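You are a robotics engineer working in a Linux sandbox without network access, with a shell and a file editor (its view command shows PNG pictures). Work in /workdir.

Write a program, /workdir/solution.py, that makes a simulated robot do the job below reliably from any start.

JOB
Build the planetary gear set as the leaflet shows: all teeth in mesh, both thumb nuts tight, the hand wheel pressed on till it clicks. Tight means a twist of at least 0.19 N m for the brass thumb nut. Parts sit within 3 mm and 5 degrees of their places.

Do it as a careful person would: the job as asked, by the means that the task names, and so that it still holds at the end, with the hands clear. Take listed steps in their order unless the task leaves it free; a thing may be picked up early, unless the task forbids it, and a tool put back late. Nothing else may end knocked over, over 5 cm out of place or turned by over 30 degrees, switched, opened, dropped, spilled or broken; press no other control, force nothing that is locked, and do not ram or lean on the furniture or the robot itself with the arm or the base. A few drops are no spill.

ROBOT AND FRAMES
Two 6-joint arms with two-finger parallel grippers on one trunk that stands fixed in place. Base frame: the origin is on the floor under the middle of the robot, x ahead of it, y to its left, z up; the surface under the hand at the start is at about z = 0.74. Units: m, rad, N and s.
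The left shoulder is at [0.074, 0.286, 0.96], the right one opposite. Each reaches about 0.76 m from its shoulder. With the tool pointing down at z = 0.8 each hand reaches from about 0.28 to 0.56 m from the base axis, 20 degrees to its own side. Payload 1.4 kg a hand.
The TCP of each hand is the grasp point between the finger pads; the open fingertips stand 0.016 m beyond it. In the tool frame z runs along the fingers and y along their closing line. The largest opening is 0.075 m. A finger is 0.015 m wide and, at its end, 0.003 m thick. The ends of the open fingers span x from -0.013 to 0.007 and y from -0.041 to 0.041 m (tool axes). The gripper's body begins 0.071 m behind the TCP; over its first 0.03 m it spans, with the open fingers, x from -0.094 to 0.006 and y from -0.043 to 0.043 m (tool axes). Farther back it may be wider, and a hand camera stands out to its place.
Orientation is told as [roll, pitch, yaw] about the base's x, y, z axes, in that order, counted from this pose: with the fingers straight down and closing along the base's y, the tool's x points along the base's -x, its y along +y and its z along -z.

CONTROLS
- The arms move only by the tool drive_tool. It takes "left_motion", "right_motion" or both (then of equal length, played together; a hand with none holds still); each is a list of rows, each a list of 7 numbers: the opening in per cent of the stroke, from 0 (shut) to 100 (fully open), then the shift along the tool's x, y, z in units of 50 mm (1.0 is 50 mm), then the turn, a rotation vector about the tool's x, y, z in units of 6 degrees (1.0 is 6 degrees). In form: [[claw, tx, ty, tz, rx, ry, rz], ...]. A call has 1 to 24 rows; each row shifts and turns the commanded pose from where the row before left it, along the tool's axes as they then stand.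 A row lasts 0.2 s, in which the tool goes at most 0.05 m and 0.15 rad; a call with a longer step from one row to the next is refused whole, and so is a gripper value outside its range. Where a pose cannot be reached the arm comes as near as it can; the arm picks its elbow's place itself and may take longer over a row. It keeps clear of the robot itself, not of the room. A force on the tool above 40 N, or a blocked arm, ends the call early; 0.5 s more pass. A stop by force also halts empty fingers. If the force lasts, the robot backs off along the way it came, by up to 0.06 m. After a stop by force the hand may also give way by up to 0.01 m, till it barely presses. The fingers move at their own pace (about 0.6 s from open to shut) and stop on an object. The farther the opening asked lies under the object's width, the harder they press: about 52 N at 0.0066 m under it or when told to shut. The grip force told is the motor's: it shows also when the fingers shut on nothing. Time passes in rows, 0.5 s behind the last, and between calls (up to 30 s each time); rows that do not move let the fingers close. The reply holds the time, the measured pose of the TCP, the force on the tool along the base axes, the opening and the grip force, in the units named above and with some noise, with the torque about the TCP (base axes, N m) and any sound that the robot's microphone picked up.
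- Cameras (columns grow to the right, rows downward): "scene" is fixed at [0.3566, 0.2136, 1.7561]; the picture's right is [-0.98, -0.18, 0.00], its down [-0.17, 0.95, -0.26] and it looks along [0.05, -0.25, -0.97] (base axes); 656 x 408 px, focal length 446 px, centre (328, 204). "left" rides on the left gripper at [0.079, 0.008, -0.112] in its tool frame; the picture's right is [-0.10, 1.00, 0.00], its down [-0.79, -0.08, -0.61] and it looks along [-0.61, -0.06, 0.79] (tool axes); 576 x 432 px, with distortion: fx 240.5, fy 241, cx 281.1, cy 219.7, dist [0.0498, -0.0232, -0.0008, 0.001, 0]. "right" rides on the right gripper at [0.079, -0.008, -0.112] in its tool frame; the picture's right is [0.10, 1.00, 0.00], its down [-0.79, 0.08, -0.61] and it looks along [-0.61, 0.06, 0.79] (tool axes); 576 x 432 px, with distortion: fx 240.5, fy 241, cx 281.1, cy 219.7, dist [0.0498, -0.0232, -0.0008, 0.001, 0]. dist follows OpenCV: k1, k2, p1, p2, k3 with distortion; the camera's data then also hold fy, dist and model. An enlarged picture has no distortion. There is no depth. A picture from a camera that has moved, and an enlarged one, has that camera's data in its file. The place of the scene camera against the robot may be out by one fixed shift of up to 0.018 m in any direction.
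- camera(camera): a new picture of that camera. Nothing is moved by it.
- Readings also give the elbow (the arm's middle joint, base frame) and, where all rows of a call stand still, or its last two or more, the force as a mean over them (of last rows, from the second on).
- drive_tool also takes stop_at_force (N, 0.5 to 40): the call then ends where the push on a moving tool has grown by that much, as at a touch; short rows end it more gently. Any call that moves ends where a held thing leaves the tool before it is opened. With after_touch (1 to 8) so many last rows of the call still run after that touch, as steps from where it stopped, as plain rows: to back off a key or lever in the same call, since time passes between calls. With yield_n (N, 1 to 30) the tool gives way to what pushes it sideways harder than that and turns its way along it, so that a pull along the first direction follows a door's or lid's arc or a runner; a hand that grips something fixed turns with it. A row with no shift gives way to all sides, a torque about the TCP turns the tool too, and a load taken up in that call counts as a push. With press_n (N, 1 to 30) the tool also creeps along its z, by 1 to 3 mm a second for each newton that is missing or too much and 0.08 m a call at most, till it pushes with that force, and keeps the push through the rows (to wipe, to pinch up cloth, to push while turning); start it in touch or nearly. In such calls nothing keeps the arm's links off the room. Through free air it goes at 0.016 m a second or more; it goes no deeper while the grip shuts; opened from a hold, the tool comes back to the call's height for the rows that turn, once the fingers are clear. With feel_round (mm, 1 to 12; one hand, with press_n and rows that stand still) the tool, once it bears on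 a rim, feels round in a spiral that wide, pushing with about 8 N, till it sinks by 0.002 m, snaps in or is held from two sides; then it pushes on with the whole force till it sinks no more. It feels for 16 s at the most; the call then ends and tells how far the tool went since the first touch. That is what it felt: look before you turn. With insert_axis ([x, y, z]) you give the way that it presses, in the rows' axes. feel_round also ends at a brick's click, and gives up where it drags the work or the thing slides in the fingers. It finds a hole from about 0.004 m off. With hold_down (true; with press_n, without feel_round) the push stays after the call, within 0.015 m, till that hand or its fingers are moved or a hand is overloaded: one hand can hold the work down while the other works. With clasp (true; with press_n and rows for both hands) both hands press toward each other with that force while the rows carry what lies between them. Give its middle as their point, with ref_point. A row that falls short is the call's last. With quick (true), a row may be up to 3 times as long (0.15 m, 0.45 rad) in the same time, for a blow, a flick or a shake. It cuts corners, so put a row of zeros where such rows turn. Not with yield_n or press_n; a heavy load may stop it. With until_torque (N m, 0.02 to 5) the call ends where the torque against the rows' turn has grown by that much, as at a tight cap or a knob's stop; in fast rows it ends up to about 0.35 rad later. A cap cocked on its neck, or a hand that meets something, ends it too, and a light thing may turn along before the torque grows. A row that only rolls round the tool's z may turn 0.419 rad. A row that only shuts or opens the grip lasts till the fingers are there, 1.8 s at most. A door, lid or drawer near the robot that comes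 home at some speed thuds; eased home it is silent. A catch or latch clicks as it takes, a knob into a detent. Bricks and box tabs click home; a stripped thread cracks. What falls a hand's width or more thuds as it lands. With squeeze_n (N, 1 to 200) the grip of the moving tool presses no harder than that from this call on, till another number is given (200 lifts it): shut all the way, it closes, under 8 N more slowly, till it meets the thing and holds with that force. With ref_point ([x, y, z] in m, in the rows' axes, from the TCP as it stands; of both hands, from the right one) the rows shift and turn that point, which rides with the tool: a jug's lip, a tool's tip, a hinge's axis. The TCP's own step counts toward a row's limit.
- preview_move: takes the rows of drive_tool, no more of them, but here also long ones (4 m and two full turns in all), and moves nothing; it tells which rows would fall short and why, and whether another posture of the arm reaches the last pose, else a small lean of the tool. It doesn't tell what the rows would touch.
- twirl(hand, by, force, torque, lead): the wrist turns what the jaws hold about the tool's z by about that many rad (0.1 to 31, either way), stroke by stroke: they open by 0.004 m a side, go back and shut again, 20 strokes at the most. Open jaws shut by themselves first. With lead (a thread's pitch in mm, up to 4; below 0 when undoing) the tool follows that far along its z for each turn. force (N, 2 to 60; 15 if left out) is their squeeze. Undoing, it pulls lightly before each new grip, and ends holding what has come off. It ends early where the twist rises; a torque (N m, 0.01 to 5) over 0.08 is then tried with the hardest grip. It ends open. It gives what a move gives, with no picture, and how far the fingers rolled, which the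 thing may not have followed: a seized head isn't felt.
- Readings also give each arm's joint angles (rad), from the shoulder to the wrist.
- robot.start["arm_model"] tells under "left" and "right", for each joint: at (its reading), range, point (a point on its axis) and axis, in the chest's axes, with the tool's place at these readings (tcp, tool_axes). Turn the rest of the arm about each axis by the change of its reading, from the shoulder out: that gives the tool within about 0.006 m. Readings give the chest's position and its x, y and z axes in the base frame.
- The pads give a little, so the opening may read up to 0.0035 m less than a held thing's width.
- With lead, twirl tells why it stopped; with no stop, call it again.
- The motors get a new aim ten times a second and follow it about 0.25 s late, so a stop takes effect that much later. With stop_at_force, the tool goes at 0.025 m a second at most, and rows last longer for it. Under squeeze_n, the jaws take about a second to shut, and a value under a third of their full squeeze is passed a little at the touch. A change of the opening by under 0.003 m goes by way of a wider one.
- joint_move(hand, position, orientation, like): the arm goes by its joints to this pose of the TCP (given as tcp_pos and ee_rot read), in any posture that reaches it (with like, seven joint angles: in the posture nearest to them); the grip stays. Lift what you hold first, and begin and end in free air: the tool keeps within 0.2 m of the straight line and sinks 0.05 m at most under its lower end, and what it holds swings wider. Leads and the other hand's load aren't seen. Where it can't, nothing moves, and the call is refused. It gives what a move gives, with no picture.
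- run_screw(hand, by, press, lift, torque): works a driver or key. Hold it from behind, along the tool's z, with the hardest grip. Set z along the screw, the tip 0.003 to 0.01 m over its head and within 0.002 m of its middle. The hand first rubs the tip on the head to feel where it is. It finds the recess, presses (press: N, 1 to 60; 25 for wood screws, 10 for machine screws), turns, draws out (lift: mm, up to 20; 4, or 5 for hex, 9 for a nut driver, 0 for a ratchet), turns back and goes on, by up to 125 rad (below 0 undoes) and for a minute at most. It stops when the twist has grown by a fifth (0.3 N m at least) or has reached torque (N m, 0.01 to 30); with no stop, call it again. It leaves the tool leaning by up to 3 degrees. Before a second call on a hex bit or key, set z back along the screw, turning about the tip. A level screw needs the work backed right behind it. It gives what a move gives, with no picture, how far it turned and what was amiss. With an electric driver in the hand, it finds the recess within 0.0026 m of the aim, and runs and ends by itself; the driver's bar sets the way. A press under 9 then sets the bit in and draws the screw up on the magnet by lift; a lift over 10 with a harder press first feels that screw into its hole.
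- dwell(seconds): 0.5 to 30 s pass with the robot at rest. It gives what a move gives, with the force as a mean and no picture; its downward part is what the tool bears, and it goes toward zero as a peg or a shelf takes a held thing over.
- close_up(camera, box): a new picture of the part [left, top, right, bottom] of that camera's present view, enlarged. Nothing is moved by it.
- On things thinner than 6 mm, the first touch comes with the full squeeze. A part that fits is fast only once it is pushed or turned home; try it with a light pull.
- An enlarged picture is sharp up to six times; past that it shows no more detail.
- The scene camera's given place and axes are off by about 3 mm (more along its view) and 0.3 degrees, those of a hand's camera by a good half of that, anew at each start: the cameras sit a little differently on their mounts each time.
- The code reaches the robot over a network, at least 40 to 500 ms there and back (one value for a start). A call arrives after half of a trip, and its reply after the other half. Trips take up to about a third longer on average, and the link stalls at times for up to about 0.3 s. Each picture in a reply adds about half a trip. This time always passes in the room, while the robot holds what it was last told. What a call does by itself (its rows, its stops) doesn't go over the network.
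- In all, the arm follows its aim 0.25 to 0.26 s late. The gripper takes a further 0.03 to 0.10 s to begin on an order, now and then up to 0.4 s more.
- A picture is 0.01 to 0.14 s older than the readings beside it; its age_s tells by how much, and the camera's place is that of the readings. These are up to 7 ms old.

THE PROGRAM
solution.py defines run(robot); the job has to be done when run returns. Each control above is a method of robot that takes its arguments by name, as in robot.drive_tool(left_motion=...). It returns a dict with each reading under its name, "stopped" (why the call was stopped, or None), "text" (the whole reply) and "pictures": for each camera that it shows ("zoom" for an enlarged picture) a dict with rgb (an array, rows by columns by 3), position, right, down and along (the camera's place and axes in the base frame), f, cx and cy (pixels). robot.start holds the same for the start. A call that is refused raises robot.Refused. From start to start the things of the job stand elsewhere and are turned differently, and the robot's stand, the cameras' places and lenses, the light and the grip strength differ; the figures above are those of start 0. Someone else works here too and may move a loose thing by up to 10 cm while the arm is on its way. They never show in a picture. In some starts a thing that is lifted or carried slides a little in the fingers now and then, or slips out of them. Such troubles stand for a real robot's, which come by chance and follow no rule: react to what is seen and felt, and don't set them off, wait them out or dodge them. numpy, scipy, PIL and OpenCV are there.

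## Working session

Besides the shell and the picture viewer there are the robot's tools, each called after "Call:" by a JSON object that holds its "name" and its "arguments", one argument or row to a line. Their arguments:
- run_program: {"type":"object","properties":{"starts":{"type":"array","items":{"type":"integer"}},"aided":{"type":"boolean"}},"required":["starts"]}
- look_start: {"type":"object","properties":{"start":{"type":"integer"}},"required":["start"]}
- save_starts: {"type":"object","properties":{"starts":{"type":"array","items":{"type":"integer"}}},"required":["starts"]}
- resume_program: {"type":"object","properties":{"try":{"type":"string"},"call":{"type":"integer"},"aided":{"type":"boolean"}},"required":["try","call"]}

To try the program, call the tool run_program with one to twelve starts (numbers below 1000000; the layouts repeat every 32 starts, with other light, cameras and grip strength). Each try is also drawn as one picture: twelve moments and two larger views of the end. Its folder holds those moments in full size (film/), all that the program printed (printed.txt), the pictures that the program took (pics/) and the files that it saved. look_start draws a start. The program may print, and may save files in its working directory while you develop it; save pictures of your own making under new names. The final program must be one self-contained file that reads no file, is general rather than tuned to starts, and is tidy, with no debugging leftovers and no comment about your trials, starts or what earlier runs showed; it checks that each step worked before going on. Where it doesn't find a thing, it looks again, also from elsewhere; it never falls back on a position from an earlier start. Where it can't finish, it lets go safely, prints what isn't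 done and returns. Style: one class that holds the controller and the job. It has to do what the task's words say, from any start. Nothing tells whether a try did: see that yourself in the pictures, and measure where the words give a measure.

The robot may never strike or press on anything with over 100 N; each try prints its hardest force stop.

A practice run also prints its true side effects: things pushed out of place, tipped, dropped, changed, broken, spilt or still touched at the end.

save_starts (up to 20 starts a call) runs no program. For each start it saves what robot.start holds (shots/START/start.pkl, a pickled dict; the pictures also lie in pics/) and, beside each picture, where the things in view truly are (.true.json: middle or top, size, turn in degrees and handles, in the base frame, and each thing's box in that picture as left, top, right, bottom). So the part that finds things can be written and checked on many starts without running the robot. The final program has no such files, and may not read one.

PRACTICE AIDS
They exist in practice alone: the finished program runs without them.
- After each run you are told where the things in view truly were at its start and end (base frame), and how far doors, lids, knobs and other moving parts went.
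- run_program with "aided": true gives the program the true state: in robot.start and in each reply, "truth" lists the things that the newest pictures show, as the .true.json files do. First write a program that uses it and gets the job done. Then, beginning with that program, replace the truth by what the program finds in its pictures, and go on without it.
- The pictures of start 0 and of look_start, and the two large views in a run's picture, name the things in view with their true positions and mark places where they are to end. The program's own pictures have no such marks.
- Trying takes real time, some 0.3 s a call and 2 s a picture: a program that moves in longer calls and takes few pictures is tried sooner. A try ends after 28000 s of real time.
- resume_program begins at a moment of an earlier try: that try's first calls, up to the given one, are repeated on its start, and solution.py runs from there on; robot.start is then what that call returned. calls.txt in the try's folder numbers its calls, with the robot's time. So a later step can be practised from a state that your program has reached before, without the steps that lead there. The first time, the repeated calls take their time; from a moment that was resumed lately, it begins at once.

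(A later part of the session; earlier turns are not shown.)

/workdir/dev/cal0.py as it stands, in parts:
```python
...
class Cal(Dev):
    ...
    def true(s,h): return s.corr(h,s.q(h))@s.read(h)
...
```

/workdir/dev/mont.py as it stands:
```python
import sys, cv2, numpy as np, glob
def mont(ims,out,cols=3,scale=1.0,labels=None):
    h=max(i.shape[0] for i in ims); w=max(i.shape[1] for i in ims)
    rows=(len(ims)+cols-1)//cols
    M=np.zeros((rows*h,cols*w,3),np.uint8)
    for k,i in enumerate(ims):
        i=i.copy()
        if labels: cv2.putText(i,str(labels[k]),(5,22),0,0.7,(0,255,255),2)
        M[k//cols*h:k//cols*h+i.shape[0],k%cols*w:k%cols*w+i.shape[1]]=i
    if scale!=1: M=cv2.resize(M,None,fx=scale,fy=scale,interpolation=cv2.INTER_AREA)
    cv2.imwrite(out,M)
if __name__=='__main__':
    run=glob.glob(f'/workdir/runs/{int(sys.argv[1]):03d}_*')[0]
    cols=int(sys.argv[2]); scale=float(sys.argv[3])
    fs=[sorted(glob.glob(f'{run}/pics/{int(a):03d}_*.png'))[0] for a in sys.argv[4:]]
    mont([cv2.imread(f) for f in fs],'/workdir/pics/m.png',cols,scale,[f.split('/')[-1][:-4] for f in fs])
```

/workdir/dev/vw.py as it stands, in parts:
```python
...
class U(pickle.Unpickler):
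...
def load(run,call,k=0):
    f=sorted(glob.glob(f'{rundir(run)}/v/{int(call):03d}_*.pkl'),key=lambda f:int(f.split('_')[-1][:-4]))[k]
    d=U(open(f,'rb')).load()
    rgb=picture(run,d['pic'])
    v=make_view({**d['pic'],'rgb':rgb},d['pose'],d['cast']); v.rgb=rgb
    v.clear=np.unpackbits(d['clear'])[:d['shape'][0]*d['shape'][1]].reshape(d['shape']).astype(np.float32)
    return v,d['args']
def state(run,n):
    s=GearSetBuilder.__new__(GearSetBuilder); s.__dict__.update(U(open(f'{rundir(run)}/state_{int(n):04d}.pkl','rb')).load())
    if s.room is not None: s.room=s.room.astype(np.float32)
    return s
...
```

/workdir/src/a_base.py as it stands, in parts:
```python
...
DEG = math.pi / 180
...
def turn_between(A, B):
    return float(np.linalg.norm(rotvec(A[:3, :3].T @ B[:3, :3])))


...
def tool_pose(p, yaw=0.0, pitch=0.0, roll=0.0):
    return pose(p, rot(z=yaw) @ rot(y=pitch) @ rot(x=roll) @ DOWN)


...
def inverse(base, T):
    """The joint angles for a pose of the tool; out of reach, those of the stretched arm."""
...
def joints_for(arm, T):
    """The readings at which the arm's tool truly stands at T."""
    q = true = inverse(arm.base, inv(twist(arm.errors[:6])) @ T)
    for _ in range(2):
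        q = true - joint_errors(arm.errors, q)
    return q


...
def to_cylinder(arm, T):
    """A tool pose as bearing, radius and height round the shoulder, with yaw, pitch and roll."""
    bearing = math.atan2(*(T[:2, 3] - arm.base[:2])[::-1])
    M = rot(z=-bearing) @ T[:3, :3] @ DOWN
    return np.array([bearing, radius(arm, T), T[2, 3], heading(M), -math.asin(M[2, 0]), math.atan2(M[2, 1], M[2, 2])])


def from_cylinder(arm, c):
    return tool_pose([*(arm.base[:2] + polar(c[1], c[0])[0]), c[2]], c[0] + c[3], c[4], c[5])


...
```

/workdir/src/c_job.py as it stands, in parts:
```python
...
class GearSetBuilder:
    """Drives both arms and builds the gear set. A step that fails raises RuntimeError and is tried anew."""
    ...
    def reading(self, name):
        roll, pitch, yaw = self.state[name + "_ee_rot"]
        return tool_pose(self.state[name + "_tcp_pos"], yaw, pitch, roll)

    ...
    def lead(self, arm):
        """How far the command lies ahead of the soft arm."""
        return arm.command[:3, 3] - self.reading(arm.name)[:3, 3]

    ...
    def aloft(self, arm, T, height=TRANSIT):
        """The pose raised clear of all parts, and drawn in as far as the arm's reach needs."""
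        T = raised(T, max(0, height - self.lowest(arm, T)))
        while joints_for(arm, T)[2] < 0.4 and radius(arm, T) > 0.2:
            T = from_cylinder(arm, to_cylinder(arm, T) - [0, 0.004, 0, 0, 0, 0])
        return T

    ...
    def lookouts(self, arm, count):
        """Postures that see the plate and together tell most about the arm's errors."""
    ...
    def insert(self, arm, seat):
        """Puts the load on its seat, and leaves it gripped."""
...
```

Call:
{"name": "run_program", "arguments": {
  "starts": [1,3,4,5]
}}

```text
start 1: the program ran to its end; ended at 182 s after 92 calls; force stops 0; side effects: none; picture: runs/019_start1/film.png
truly, at the start (base frame, m): gear plate middle [0.414, 0.114, 0.77], turned -176.0 degrees; sun gear middle [0.274, 0.424, 0.764], turned -12.0 degrees; planet gear middle [0.367, -0.114, 0.752], turned -47.0 degrees; planet gear middle [0.294, -0.179, 0.752], turned 171.0 degrees; planet gear middle [0.516, -0.054, 0.752], turned 75.0 degrees; planet gear middle [0.59, -0.099, 0.752], turned -48.0 degrees; ring gear middle [0.557, 0.418, 0.751], turned -19.0 degrees; spacer sleeve middle [0.367, 0.266, 0.754], turned 155.0 degrees; spacer sleeve middle [0.322, 0.493, 0.754], turned -46.0 degrees; gear bridge middle [0.234, 0.132, 0.744], turned 80.0 degrees; brass thumb nut middle [0.574, 0.227, 0.747], turned -48.0 degrees; brass thumb nut middle [0.613, 0.137, 0.747], turned -167.0 degrees; hand wheel middle [0.568, 0.033, 0.748], turned -18.0 degrees
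truly, at the end (base frame, m): gear plate middle [0.414, 0.114, 0.77], turned -176.0 degrees; sun gear middle [0.274, 0.424, 0.764], turned -12.0 degrees; planet gear middle [0.367, -0.114, 0.752], turned -47.0 degrees; planet gear middle [0.294, -0.179, 0.752], turned 171.0 degrees; planet gear middle [0.516, -0.054, 0.752], turned 75.0 degrees; planet gear middle [0.59, -0.099, 0.752], turned -48.0 degrees; ring gear middle [0.557, 0.418, 0.751], turned -19.0 degrees; spacer sleeve middle [0.367, 0.266, 0.754], turned 155.0 degrees; spacer sleeve middle [0.322, 0.493, 0.754], turned -46.0 degrees; gear bridge middle [0.271, 0.095, 0.744], turned 79.0 degrees; brass thumb nut middle [0.574, 0.227, 0.747], turned -48.0 degrees; brass thumb nut middle [0.613, 0.137, 0.747], turned -167.0 degrees; hand wheel middle [0.568, 0.033, 0.748], turned -18.0 degrees
                                                                                                                                                                                                                                                                                                                                                                                                                                                                                                                                                                                                                                                                                                                                                                                                                                                                                                                                                                                                                                                                                                                                                                                                                                                                                                                                                                                                                                                                                                                                                                                       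                                                                                                                                                                                                                                                                                                                                                                                                                                                                                                                                                                                                                                                                                                                                                                                                                                                       END fitted 0 troubles 2
TIMES {'drive_tool': [46.0, 159.0, 182.0], 'close_up': [44.0, 71.0, 0.0], 'camera': [2.0, 4.0, 0.0]} cpu 24 wall 258 13:46:46

start 3: the program ran to its end; ended at 195 s after 106 calls; force stops 0; side effects: none; picture: runs/019_start3/film.png
truly, at the start (base frame, m): gear plate middle [0.574, -0.03, 0.77], turned -6.0 degrees; sun gear middle [0.465, 0.11, 0.764], turned -105.0 degrees; planet gear middle [0.49, -0.219, 0.752], turned -98.0 degrees; planet gear middle [0.448, -0.287, 0.752], turned 8.0 degrees; planet gear middle [0.352, -0.331, 0.752], turned 83.0 degrees; planet gear middle [0.714, -0.291, 0.752], turned 133.0 degrees; ring gear middle [0.553, 0.234, 0.751], turned 9.0 degrees; spacer sleeve middle [0.631, 0.097, 0.754], turned 64.0 degrees; spacer sleeve middle [0.399, 0.326, 0.754], turned -34.0 degrees; gear bridge middle [0.366, -0.101, 0.744], turned -114.0 degrees; brass thumb nut middle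 [0.339, -0.233, 0.747], turned 81.0 degrees; brass thumb nut middle [0.462, -0.341, 0.747], turned 96.0 degrees; hand wheel middle [0.602, -0.207, 0.748], turned 166.0 degrees
truly, at the end (base frame, m): gear plate middle [0.473, -0.07, 0.77], turned -8.0 degrees; sun gear middle [0.465, 0.11, 0.764], turned -105.0 degrees; planet gear middle [0.49, -0.219, 0.752], turned -98.0 degrees; planet gear middle [0.448, -0.287, 0.752], turned 8.0 degrees; planet gear middle [0.352, -0.331, 0.752], turned 83.0 degrees; planet gear middle [0.714, -0.291, 0.752], turned 133.0 degrees; ring gear middle [0.553, 0.234, 0.751], turned 9.0 degrees; spacer sleeve middle [0.631, 0.097, 0.754], turned 64.0 degrees; spacer sleeve middle [0.399, 0.326, 0.754], turned -34.0 degrees; gear bridge middle [0.369, 0.127, 0.744], turned -112.0 degrees; brass thumb nut middle [0.339, -0.233, 0.747], turned 81.0 degrees; brass thumb nut middle [0.462, -0.341, 0.747], turned 96.0 degrees; hand wheel middle [0.602, -0.207, 0.748], turned 166.0 degrees; gear set leaflet middle [0.845, -0.016, 0.873], turned -101.0 degrees
                                                                                                                                                                                                                                                                                                                                                                                                                                                                                                                                                                                                                                                                                                                                                                                                                                                                                                                                                                                                                                                                                                                                                                                                                                                                                                                                    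                                                                                                                                                                                                                                                                                                                                                                                                                                                                                                                                                                                                                                                                                                                                                                                                                                                                                                                                                                                                                                                                                                          END fitted 0 troubles 0
TIMES {'drive_tool': [59.0, 189.0, 195.0], 'close_up': [45.0, 66.0, 0.0], 'camera': [2.0, 3.0, 0.0]} cpu 24 wall 281 13:46:47

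start 4: the program ran to its end; ended at 190 s after 102 calls; force stops 0; side effects: none; picture: runs/019_start4/film.png
truly, at the start (base frame, m): gear plate middle [0.571, -0.005, 0.77], turned 31.0 degrees; sun gear middle [0.371, 0.194, 0.764], turned 117.0 degrees; planet gear middle [0.329, -0.057, 0.752], turned -64.0 degrees; planet gear middle [0.318, -0.248, 0.752], turned 128.0 degrees; planet gear middle [0.621, -0.26, 0.752], turned 130.0 degrees; planet gear middle [0.47, -0.187, 0.752], turned 79.0 degrees; ring gear middle [0.547, 0.22, 0.751], turned -75.0 degrees; spacer sleeve middle [0.335, 0.122, 0.754], turned 129.0 degrees; spacer sleeve middle [0.348, 0.305, 0.754], turned 97.0 degrees; gear bridge middle [0.405, -0.048, 0.744], turned 91.0 degrees; brass thumb nut middle [0.534, -0.183, 0.747], turned -154.0 degrees; brass thumb nut middle [0.363, -0.176, 0.747], turned 89.0 degrees; hand wheel middle [0.43, -0.268, 0.748], turned -55.0 degrees
truly, at the end (base frame, m): gear plate middle [0.571, -0.005, 0.77], turned 31.0 degrees; sun gear middle [0.371, 0.194, 0.764], turned 117.0 degrees; planet gear middle [0.319, -0.105, 0.752], turned -60.0 degrees; planet gear middle [0.318, -0.248, 0.752], turned 128.0 degrees; planet gear middle [0.621, -0.26, 0.752], turned 130.0 degrees; planet gear middle [0.47, -0.187, 0.752], turned 79.0 degrees; ring gear middle [0.547, 0.22, 0.751], turned -75.0 degrees; spacer sleeve middle [0.335, 0.122, 0.754], turned 129.0 degrees; spacer sleeve middle [0.348, 0.305, 0.754], turned 97.0 degrees; gear bridge middle [0.378, 0.005, 0.744], turned 89.0 degrees; brass thumb nut middle [0.534, -0.183, 0.747], turned -154.0 degrees; brass thumb nut middle [0.363, -0.176, 0.747], turned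 89.0 degrees; hand wheel middle [0.43, -0.268, 0.748], turned -55.0 degrees; gear set leaflet middle [0.83, -0.007, 0.873], turned -91.0 degrees
                                                                                                                                                                                                                                                                                                                                                                                                                                                                                                                                                                                                                                                                                                                                                                                                                                                                                                                                                                                                                                                                                                                                                                                                                                                                                                                                                                                                                                                                                                                                                                                                                                                                                                                                                                                                                                                                                                                                                                                                                                                                                                                                                                                                                                                                                                                                              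                                                                                                END fitted 0 troubles 1
TIMES {'drive_tool': [56.0, 173.0, 190.0], 'close_up': [44.0, 67.0, 0.0], 'camera': [2.0, 4.0, 0.0]} cpu 23 wall 266 13:46:47

start 5: the program ran to its end; ended at 190 s after 110 calls; force stops 0; side effects: none; picture: runs/019_start5/film.png
truly, at the start (base frame, m): gear plate middle [0.569, -0.069, 0.77], turned 100.0 degrees; sun gear middle [0.363, 0.205, 0.764], turned 30.0 degrees; planet gear middle [0.426, -0.043, 0.752], turned -44.0 degrees; planet gear middle [0.341, -0.345, 0.752], turned -163.0 degrees; planet gear middle [0.501, -0.24, 0.752], turned 13.0 degrees; planet gear middle [0.493, -0.345, 0.752], turned 32.0 degrees; ring gear middle [0.572, 0.137, 0.751], turned -95.0 degrees; spacer sleeve middle [0.443, 0.049, 0.754], turned 168.0 degrees; spacer sleeve middle [0.396, 0.276, 0.754], turned -72.0 degrees; gear bridge middle [0.332, -0.036, 0.744], turned -71.0 degrees; brass thumb nut middle [0.344, -0.244, 0.747], turned 95.0 degrees; brass thumb nut middle [0.649, -0.33, 0.747], turned -159.0 degrees; hand wheel middle [0.411, -0.345, 0.748], turned 7.0 degrees
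truly, at the end (base frame, m): gear plate middle [0.569, -0.069, 0.77], turned 100.0 degrees; sun gear middle [0.363, 0.205, 0.764], turned 30.0 degrees; planet gear middle [0.422, -0.223, 0.752], turned -60.0 degrees; planet gear middle [0.341, -0.345, 0.752], turned -163.0 degrees; planet gear middle [0.501, -0.24, 0.752], turned 13.0 degrees; planet gear middle [0.493, -0.345, 0.752], turned 32.0 degrees; ring gear middle [0.572, 0.137, 0.751], turned -95.0 degrees; spacer sleeve middle [0.464, 0.116, 0.754], turned 168.0 degrees; spacer sleeve middle [0.396, 0.276, 0.754], turned -72.0 degrees; gear bridge middle [0.332, -0.036, 0.744], turned -71.0 degrees; brass thumb nut middle [0.344, -0.244, 0.747], turned 95.0 degrees; brass thumb nut middle [0.649, -0.33, 0.747], turned -159.0 degrees; hand wheel middle [0.411, -0.345, 0.748], turned 7.0 degrees
                                                                                                                                                                                                                                                                                                                                                                                                                                                                                                                                                                                                                                                                                                                                                                                                                                                                                                                                                                                                                                                                                                                                                                                                                                                                                                                                                                                                                                                                                                                                                                                       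                                                                                                                                                                                                                                                                                                                                                                                                                                                                                                                                                                                                                                                                                                                                                                                                                                                       END fitted 0 troubles 0
TIMES {'drive_tool': [62.0, 191.0, 190.0], 'close_up': [46.0, 66.0, 0.0], 'camera': [2.0, 4.0, 0.0]} cpu 23 wall 282 13:46:45
```

```bash
cd /workdir; cat > dev/log.sh <<'EOF'
#!/bin/sh
# log.sh RUN START : condensed log
d=/workdir/runs/$(printf %03d $1)_start$2; f=$d/log.txt; [ -f $f ] || f=$d/printed.txt
grep -v -E "^   \[[0-9]+\] .* (0\.[789]|1\.0)[0-9]/|survey|settle|^STATE|check .* (0\.[789]|1\.0|0\.0 0)|   END" $f | sed 's/ cpu .*//' | cut -c1-${3:-170}
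EOF
for s in 1 3 4 5; do echo == $s; sh dev/log.sh 19 $s; done; grep survey runs/019_start1/printed.txt
```

```text
== 1
   [16] !! None | ['left hand out of reach, approached as far as the arm can: row 5 (row 5: joint 4 at its end (1 is at the shoulder); short by 0.025 m and 0.14 rad)', "l
TROUBLE: the left arm fell short (None)
[24-48] calibrate_arm left base [-4.7  1.6 -1.7] [ 0.1 -0.9  0.3] q [ 0.   0.1 -0.7 -3.  -0.8 -0.8] sag [1.5 1.6 1.4] cam [-1.2 -0.3 -0.7] [-0.3 -0.2 -0.1]
[48-77] calibrate_arm right base [ 0.7 -4.6 -1.9] [-0.3 -0.3 -0. ] q [-0.1 -0.6  0.4 -0.6  0.4  2.5] sag [1.4 0.9 3.3] cam [-0.5  0.3 -4.1] [-0.1  0.1  0.1]
[83-83] work_place (340.0 50.0 740.0 yaw 4.5 lean 0.0) strain 0.00
[83-83] free_spot bridge (320.0 220.0 740.0 yaw 0.0 lean 0.0)
   [89] bridge 0.10/21 d [-25.6   7.    0. ] r [ -0.    0.  -12.9] at (202.5 136.5 739.5 yaw -113.2 lean 0.0)
TROUBLE: the bridge is not where it was
TIMES {'drive_tool': [46.0, 159.0, 182.0], 'close_up': [44.0, 71.0, 0.0], 'camera': [2.0, 4.0, 0.0]}
== 3
[7-34] calibrate_arm left base [-1.6  6.4 -2.8] [ 0.5 -0.4  0.2] q [ 0.4 -0.4  0.4 -1.2 -2.1  1.5] sag [1.2 0.7 2.2] cam [1.  0.8 3.6] [ 0.1 -0.  -0.1]
[34-63] calibrate_arm right base [ 4.1 -6.  -3.7] [-0.2 -0.7  0. ] q [ 0.1 -0.4 -0.   0.1 -0.7  2.5] sag [1.9 0.8 2.9] cam [-1.2 -1.1  7.2] [0.1 0.  0. ]
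[69-69] work_place (400.0 -100.0 740.0 yaw 173.4 lean 0.0) strain 0.30
[69-69] free_spot bridge (360.0 120.0 740.0 yaw -112.5 lean 0.0)
[69-80] pick bridge right tilt 20 cost 4.2 w 32.7
[83-85] lower left 2.9 err [ 0.9 -0.3  2.9] 0.2 lead [-0.  -0.4 -8.6] F [-0.8, -1.1, 2.0]
[93-93] work_place (400.0 -100.0 740.0 yaw 173.4 lean 0.0) strain 0.30
[93-106] drag_plate [-102.6  -39.6    0. ] (464.6 -75.2 740.0 yaw 172.0 lean 0.0)
TIMES {'drive_tool': [59.0, 189.0, 195.0], 'close_up': [45.0, 66.0, 0.0], 'camera': [2.0, 3.0, 0.0]}
== 4
[7-34] calibrate_arm left base [12.9  3.2 -2.3] [ 0.   0.  -0.4] q [-0.1 -0.7  0.1  3.7  1.5 -1.5] sag [1.4 0.1 2. ] cam [ 0.1  0.7 -2. ] [-0. -0.  0.]
[34-63] calibrate_arm right base [ 4.9  0.  -2.5] [-0.2 -0.5  0.1] q [-0.2 -0.1 -0.  -0.9 -0.1 -1. ] sag [1.  0.8 2.2] cam [-0.2  0.4  0.9] [-0.  0.  0.]
[69-69] work_place (410.0 50.0 740.0 yaw 30.8 lean 0.0) strain 0.29
[69-69] free_spot planet gear (320.0 -100.0 740.0 yaw -120.0 lean 0.0)
[69-81] pick planet gear right tilt 0 cost 0.0 w 16.7
[84-86] lower left 1.7 err [0.2 0.1 1.7] 0.2 lead [-0.1 -0.3 -7.8] F [-0.2, 0.4, 4.3]
[93-93] work_place (410.0 50.0 740.0 yaw 30.8 lean 0.0) strain 0.29
[93-93] free_spot bridge (520.0 -260.0 740.0 yaw 45.0 lean 0.0)
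   [99] bridge 0.29/76 d [-34.8 -48.7   0. ] r [ 0.  -0.1 -9.6] at (370.6 -91.3 737.8 yaw 81.7 lean 0.1)
TROUBLE: the bridge is not where it was
TIMES {'drive_tool': [56.0, 173.0, 190.0], 'close_up': [44.0, 67.0, 0.0], 'camera': [2.0, 4.0, 0.0]}
== 5
[7-34] calibrate_arm left base [10.   8.1 -1.9] [ 0.1 -0.2 -0.3] q [-0.1 -0.4  0.2  2.5  1.1  2.1] sag [1.1 0.3 2.3] cam [-1.6 -0.2 -0.8] [ 0.1 -0.1 -0. ]
[34-63] calibrate_arm right base [ 6.2  5.4 -1.7] [-0.1 -0.6  0.2] q [ 0.  -0.3  0.  -0.2 -1.3  3. ] sag [1.4 0.6 3.5] cam [0.1 0.7 1.2] [-0.1  0.  -0. ]
[68-68] work_place (380.0 -30.0 740.0 yaw 100.2 lean 0.0) strain 0.02
[68-68] free_spot spacer sleeve (460.0 120.0 740.0 yaw -30.0 lean 0.0)
   [80] spacer sleeve 0.59/30 d [0.4 0.  0. ] r [ 1.   1.1 -0. ] at (437.0 55.0 755.5 yaw -29.9 lean 2.0)
[68-80] pick spacer sleeve left tilt 0 cost 0.1 w 14.8
[83-85] lower left -0.2 err [-0.  -0.9 -0.2] 0.5 lead [-1.1  0.8 -7.1] F [-0.7, 0.3, 2.4]
[92-92] work_place (380.0 -30.0 740.0 yaw 100.2 lean 0.0) strain 0.02
[92-92] free_spot planet gear (420.0 -220.0 740.0 yaw -60.0 lean 0.0)
[92-102] pick planet gear right tilt 0 cost 0.0 w 16.8
[105-107] lower left 1.4 err [-1.2  1.   1.4] 0.3 lead [-1.6  1.2 -6.1] F [-0.8, 0.3, 3.6]
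TIMES {'drive_tool': [62.0, 191.0, 190.0], 'close_up': [46.0, 66.0, 0.0], 'camera': [2.0, 4.0, 0.0]}
[0-6] survey (412.2 110.2 740.0 yaw 3.0 lean 0.0) pl(514,-58|1.00) th(571,227|1.00) pl(588,-103|1.00) th(612,136|1.00) ha(567,29|1.00) pl(363,-119|0.99) su(267,424|0.99) pl(289,-187|0.98) ri(553,419|0.96) sp(316,496|0.90) sp(362,265|0.85) br(226,125|0.78) cpu 1.8
[19-23] survey (407.8 113.5 740.0 yaw 4.5 lean 0.0) pl(583,-98|1.00) th(567,227|1.00) pl(510,-55|0.99) pl(361,-115|0.99) ha(562,32|0.99) pl(288,-181|0.99) th(606,137|0.99) su(266,422|0.99) ri(549,418|0.97) sp(314,493|0.88) sp(360,265|0.78) br(226,131|0.77) cpu 1.1
[80-83] survey (407.8 113.5 740.0 yaw 4.5 lean 0.0) pl(583,-98|1.00) th(567,227|1.00) pl(510,-55|0.99) ha(562,32|0.99) pl(361,-115|0.99) pl(288,-181|0.99) th(606,137|0.99) su(266,422|0.99) ri(550,417|0.97) sp(314,493|0.87) sp(360,265|0.78) br(226,131|0.77) cpu 0.9
```

```bash
cd /workdir; grep -a "!!" runs/019_start1/printed.txt | cut -c1-600; cat > /tmp/t5.py <<'EOF'
import sys; sys.path.insert(0,'/workdir/dev')
from vw import *
np.set_printoptions(precision=3)
st=pickle.load(open('/workdir/shots/1/start.pkl','rb'))
am=st['arm_model']['left']
print(type(am), am.keys() if isinstance(am,dict) else len(am))
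for j in (am['joints'] if 'joints' in am else []): print(j)
print(st['left_joint angles'], inverse(np.array([0.06,0.3,0.96]),tool_pose(st['left_tcp_pos'],*st['left_ee_rot'][::-1])))
s=GearSetBuilder.__new__(GearSetBuilder); s.__dict__.update(U(open('/workdir/runs/019_start1/state_0019.pkl','rb')).load())
print(s.state['left_joint angles'],s.state['left_tcp_pos'],s.state['left_ee_rot'])
s.arms[0].errors*=0
for T in s.lookouts(s.arms[0],12): print(T[:3,3],joints_for(s.arms[0],T))
EOF
python3 /tmp/t5.py; ls runs/019_start1
```

```text
   [16] !! None | ['left hand out of reach, approached as far as the arm can: row 5 (row 5: joint 4 at its end (1 is at the shoulder); short by 0.025 m and 0.14 rad)', "left joints allow a turn about the tool's z of: [0.349, 0.0]"]
<class 'dict'> dict_keys(['at', 'range', 'point', 'axis', 'slides', 'tcp', 'tool_axes'])
[0.243, 0.187, 0.0, 1.712, 1.257, 1.574, 0.243] [-0.243  0.186  1.474  1.496  0.004  0.243]
[-0.054, 1.028, 0.0, 0.719, 1.538, 1.203, -1.564] [0.5229, 0.3062, 0.8698] [-0.155, -0.365, -1.454]
[0.322 0.116 0.888] [-0.75   0.294  1.625  1.108  0.275  0.038]
[0.343 0.242 0.881] [-0.17   0.093  1.87   1.18  -0.303 -1.819]
[0.545 0.393 0.852] [ 0.313  1.052  0.534  1.601 -0.619 -1.561]
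[0.418 0.149 0.909] [-0.586  0.679  1.024  1.656  0.179 -1.466]
[0.418 0.149 0.909] [-0.586  0.679  1.024  1.656  0.179 -1.466]
[0.437 0.447 0.893] [ 0.59   0.526  1.34   1.243 -0.791 -1.447]
[0.365 0.398 0.9  ] [ 0.55  -0.042  2.051  0.757 -0.707 -1.324]
[0.365 0.253 0.967] [-0.173 -0.226  1.898  0.936 -0.148 -0.779]
[0.354 0.253 0.854] [-0.021  0.537  1.481  1.324 -0.146  0.386]
[0.32  0.193 0.905] [-0.203  0.292  1.592  1.404 -0.097  0.961]
[ 0.348 -0.088  0.903] [-0.917  0.896  0.582  1.622  0.212  1.469]
[ 0.348 -0.088  0.903] [-0.917  0.896  0.582  1.622  0.212  1.469]
calls.txt
film
film.png
pics
printed.txt
solution.py
state_0000.pkl
state_0019.pkl
state_0080.pkl
state_0092.pkl
v
```

```bash
cd /workdir; cat > /tmp/t5.py <<'EOF'
import sys; sys.path.insert(0,'/workdir/dev')
from vw import *
np.set_printoptions(precision=3)
st=pickle.load(open('/workdir/shots/1/start.pkl','rb'))
print(st['arm_model']['left']['range'],st['arm_model']['right']['range'])
s=GearSetBuilder.__new__(GearSetBuilder); s.__dict__.update(U(open('/workdir/runs/019_start1/state_0019.pkl','rb')).load())
a=s.arms[0]
print(inverse(a.base,s.reading('left')), a.errors[6:12]/DEG)
L=s.lookouts(a,12)
for T in L[:4]: print(T[:3,3],joints_for(a,T))
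A,B=to_cylinder(a,L[1]),to_cylinder(a,L[2])
for t in np.linspace(0,1,7): print(joints_for(a,s.aloft(a,from_cylinder(a,A+(B-A)*t))))
EOF
python3 /tmp/t5.py; head -12 runs/019_start1/printed.txt | cut -c1-150
```

```text
[[-2.58309, 3.01942], [-1.53589, 2.05949], [0.0, 0.0], [0.03491, 3.05433], [-1.53589, 1.53589], [0.03491, 3.10669], [-2.05949, 2.05949]] [[-2.58309, 3.01942], [-1.53589, 2.05949], [0.0, 0.0], [0.03491, 3.05433], [-1.53589, 1.53589], [0.03491, 3.10669], [-2.05949, 2.05949]]
[ 0.055  1.026  0.484  1.774 -0.37  -1.564] [-0.054  2.822  2.41  -6.143 -1.297 -1.317]
[0.322 0.116 0.888] [-0.717  0.358  1.539  1.187  0.288  0.02 ]
[0.343 0.242 0.881] [-0.163  0.174  1.767  1.266 -0.285 -1.812]
[0.461 0.133 0.962] [-0.55   0.58   0.977  1.525  0.212 -1.557]
[0.467 0.217 0.856] [-0.01   0.852  0.964  1.546 -0.729 -1.513]
[-0.163  0.174  1.767  1.266 -0.285 -1.812]
[-0.238  0.214  1.666  1.284 -0.208 -1.748]
[-0.309  0.265  1.555  1.312 -0.127 -1.695]
[-0.375  0.327  1.434  1.348 -0.044 -1.651]
[-0.437  0.4    1.3    1.395  0.041 -1.614]
[-0.495  0.483  1.15   1.453  0.126 -1.583]
[-0.55   0.58   0.977  1.525  0.212 -1.557]
STATE 0 t 0.0
[0-6] survey (412.2 110.2 740.0 yaw 3.0 lean 0.0) pl(514,-58|1.00) th(571,227|1.00) pl(588,-103|1.00) th(612,136|1.00) ha(567,29|1.00) pl(363,-119|0.9
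   [7] plate 0.77/685 d [-4.4  3.2 13.3] r [-0.1  0.3  1.5] at (407.8 113.5 753.3 yaw 4.5 lean 0.3)
   [11] plate 0.86/593 d [ 7.6 17.5 -2.3] r [2.6 2.  0.8] at (415.5 131.0 737.7 yaw 5.4 lean 3.3)
   [13] plate 0.90/707 d [-1.2  0.3 -6.3] r [0.6 0.4 0.1] at (406.7 113.8 733.7 yaw 4.6 lean 0.7)
   [15] plate 0.93/659 d [-15.2  -5.9  -5.1] r [-0.4  3.5  0. ] at (392.7 107.6 734.9 yaw 4.5 lean 3.6)
   [16] !! None | ['left hand out of reach, approached as far as the arm can: row 5 (row 5: joint 4 at its end (1 is at the shoulder); short by 0.025 
TROUBLE: the left arm fell short (None)
STATE 19 t 36.3
[19-23] survey (407.8 113.5 740.0 yaw 4.5 lean 0.0) pl(583,-98|1.00) th(567,227|1.00) pl(510,-55|0.99) pl(361,-115|0.99) ha(562,32|0.99) pl(288,-181|0
   [24] plate 0.79/712 d [-0. -0.  0.] r [-0.1  0.3 -0. ] at (407.8 113.5 740.0 yaw 4.5 lean 0.3)
   [26] plate 0.85/657 d [ 0.8 -0.1  1.2] r [-0.3  0.1 -0.3] at (408.6 113.4 741.2 yaw 4.2 lean 0.3)
```

```bash
cd /workdir; cat > /tmp/t5.py <<'EOF'
import sys; sys.path.insert(0,'/workdir/dev')
from vw import *
np.set_printoptions(precision=3)
for f in ['019_start1/state_0019','019_start1/state_0080','019_start1/state_0092','019_start3/state_0106','019_start4/state_0102']:
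    s=GearSetBuilder.__new__(GearSetBuilder); s.__dict__.update(U(open(f'/workdir/runs/{f}.pkl','rb')).load())
    print(f,[(s.lead(a)*1e3,round(turn_between(a.command,s.reading(a.name))/DEG,1)) for a in s.arms])
EOF
python3 /tmp/t5.py; python3 - <<'EOF'
import json,glob
for s in range(16):
    names={}
    for f in glob.glob(f'/workdir/shots/{s}/pics/*.true.json'):
        j=json.load(open(f))
        for t in (j if isinstance(j,list) else j.get('things',j)): names[t['name']]=t
    l=names.get('gear set leaflet'); p=names['gear plate']; b=names['gear bridge']
    print(s,'plate',p['centre'][:2],p['yaw'],'bridge',b['centre'][:2],b['yaw'],'leaflet',l and (l['centre'],l['size'],l['yaw']))
EOF
```

```text
019_start1/state_0019 [(array([-4.601, -0.6  , -7.203]), 1.1), (array([-0.554, -0.078, -0.5  ]), 0.2)]
019_start1/state_0080 [(array([-2.491, -0.442, -1.919]), 1.5), (array([-1.834, -0.939, -0.272]), 0.4)]
019_start1/state_0092 [(array([-5.105, -1.406, -0.271]), 1.4), (array([-1.534, -0.539, -0.472]), 0.3)]
019_start3/state_0106 [(array([ 0.081, -0.832,  0.142]), 0.2), (array([0.496, 0.092, 2.811]), 0.2)]
019_start4/state_0102 [(array([ 0.241, -0.097, -0.951]), 0.3), (array([0.107, 1.603, 6.336]), 0.4)]
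0 plate [0.478, -0.077] 70.0 bridge [0.32, -0.161] -83.0 leaflet None
1 plate [0.414, 0.114] -176.0 bridge [0.234, 0.132] 80.0 leaflet None
2 plate [0.481, -0.011] -91.0 bridge [0.648, 0.035] -96.0 leaflet None
3 plate [0.574, -0.03] -6.0 bridge [0.366, -0.101] -114.0 leaflet None
4 plate [0.571, -0.005] 31.0 bridge [0.405, -0.048] 91.0 leaflet None
5 plate [0.569, -0.069] 100.0 bridge [0.332, -0.036] -71.0 leaflet None
6 plate [0.535, 0.032] -81.0 bridge [0.288, -0.006] -77.0 leaflet None
7 plate [0.455, 0.041] -78.0 bridge [0.286, 0.12] 110.0 leaflet ([0.734, 0.022, 0.873], [0.42, 0.193, 0.265], -94.0)
8 plate [0.527, -0.105] -61.0 bridge [0.265, -0.134] 79.0 leaflet None
9 plate [0.609, -0.017] 125.0 bridge [0.487, 0.104] -138.0 leaflet None
10 plate [0.53, 0.025] -90.0 bridge [0.342, 0.016] -99.0 leaflet None
11 plate [0.501, -0.076] -85.0 bridge [0.346, -0.049] -100.0 leaflet None
12 plate [0.543, 0.044] -168.0 bridge [0.314, 0.019] -105.0 leaflet None
13 plate [0.578, -0.012] 85.0 bridge [0.442, -0.016] -84.0 leaflet None
14 plate [0.479, 0.086] -85.0 bridge [0.343, -0.013] 92.0 leaflet None
15 plate [0.592, -0.012] 170.0 bridge [0.397, 0.069] 114.0 leaflet None
```

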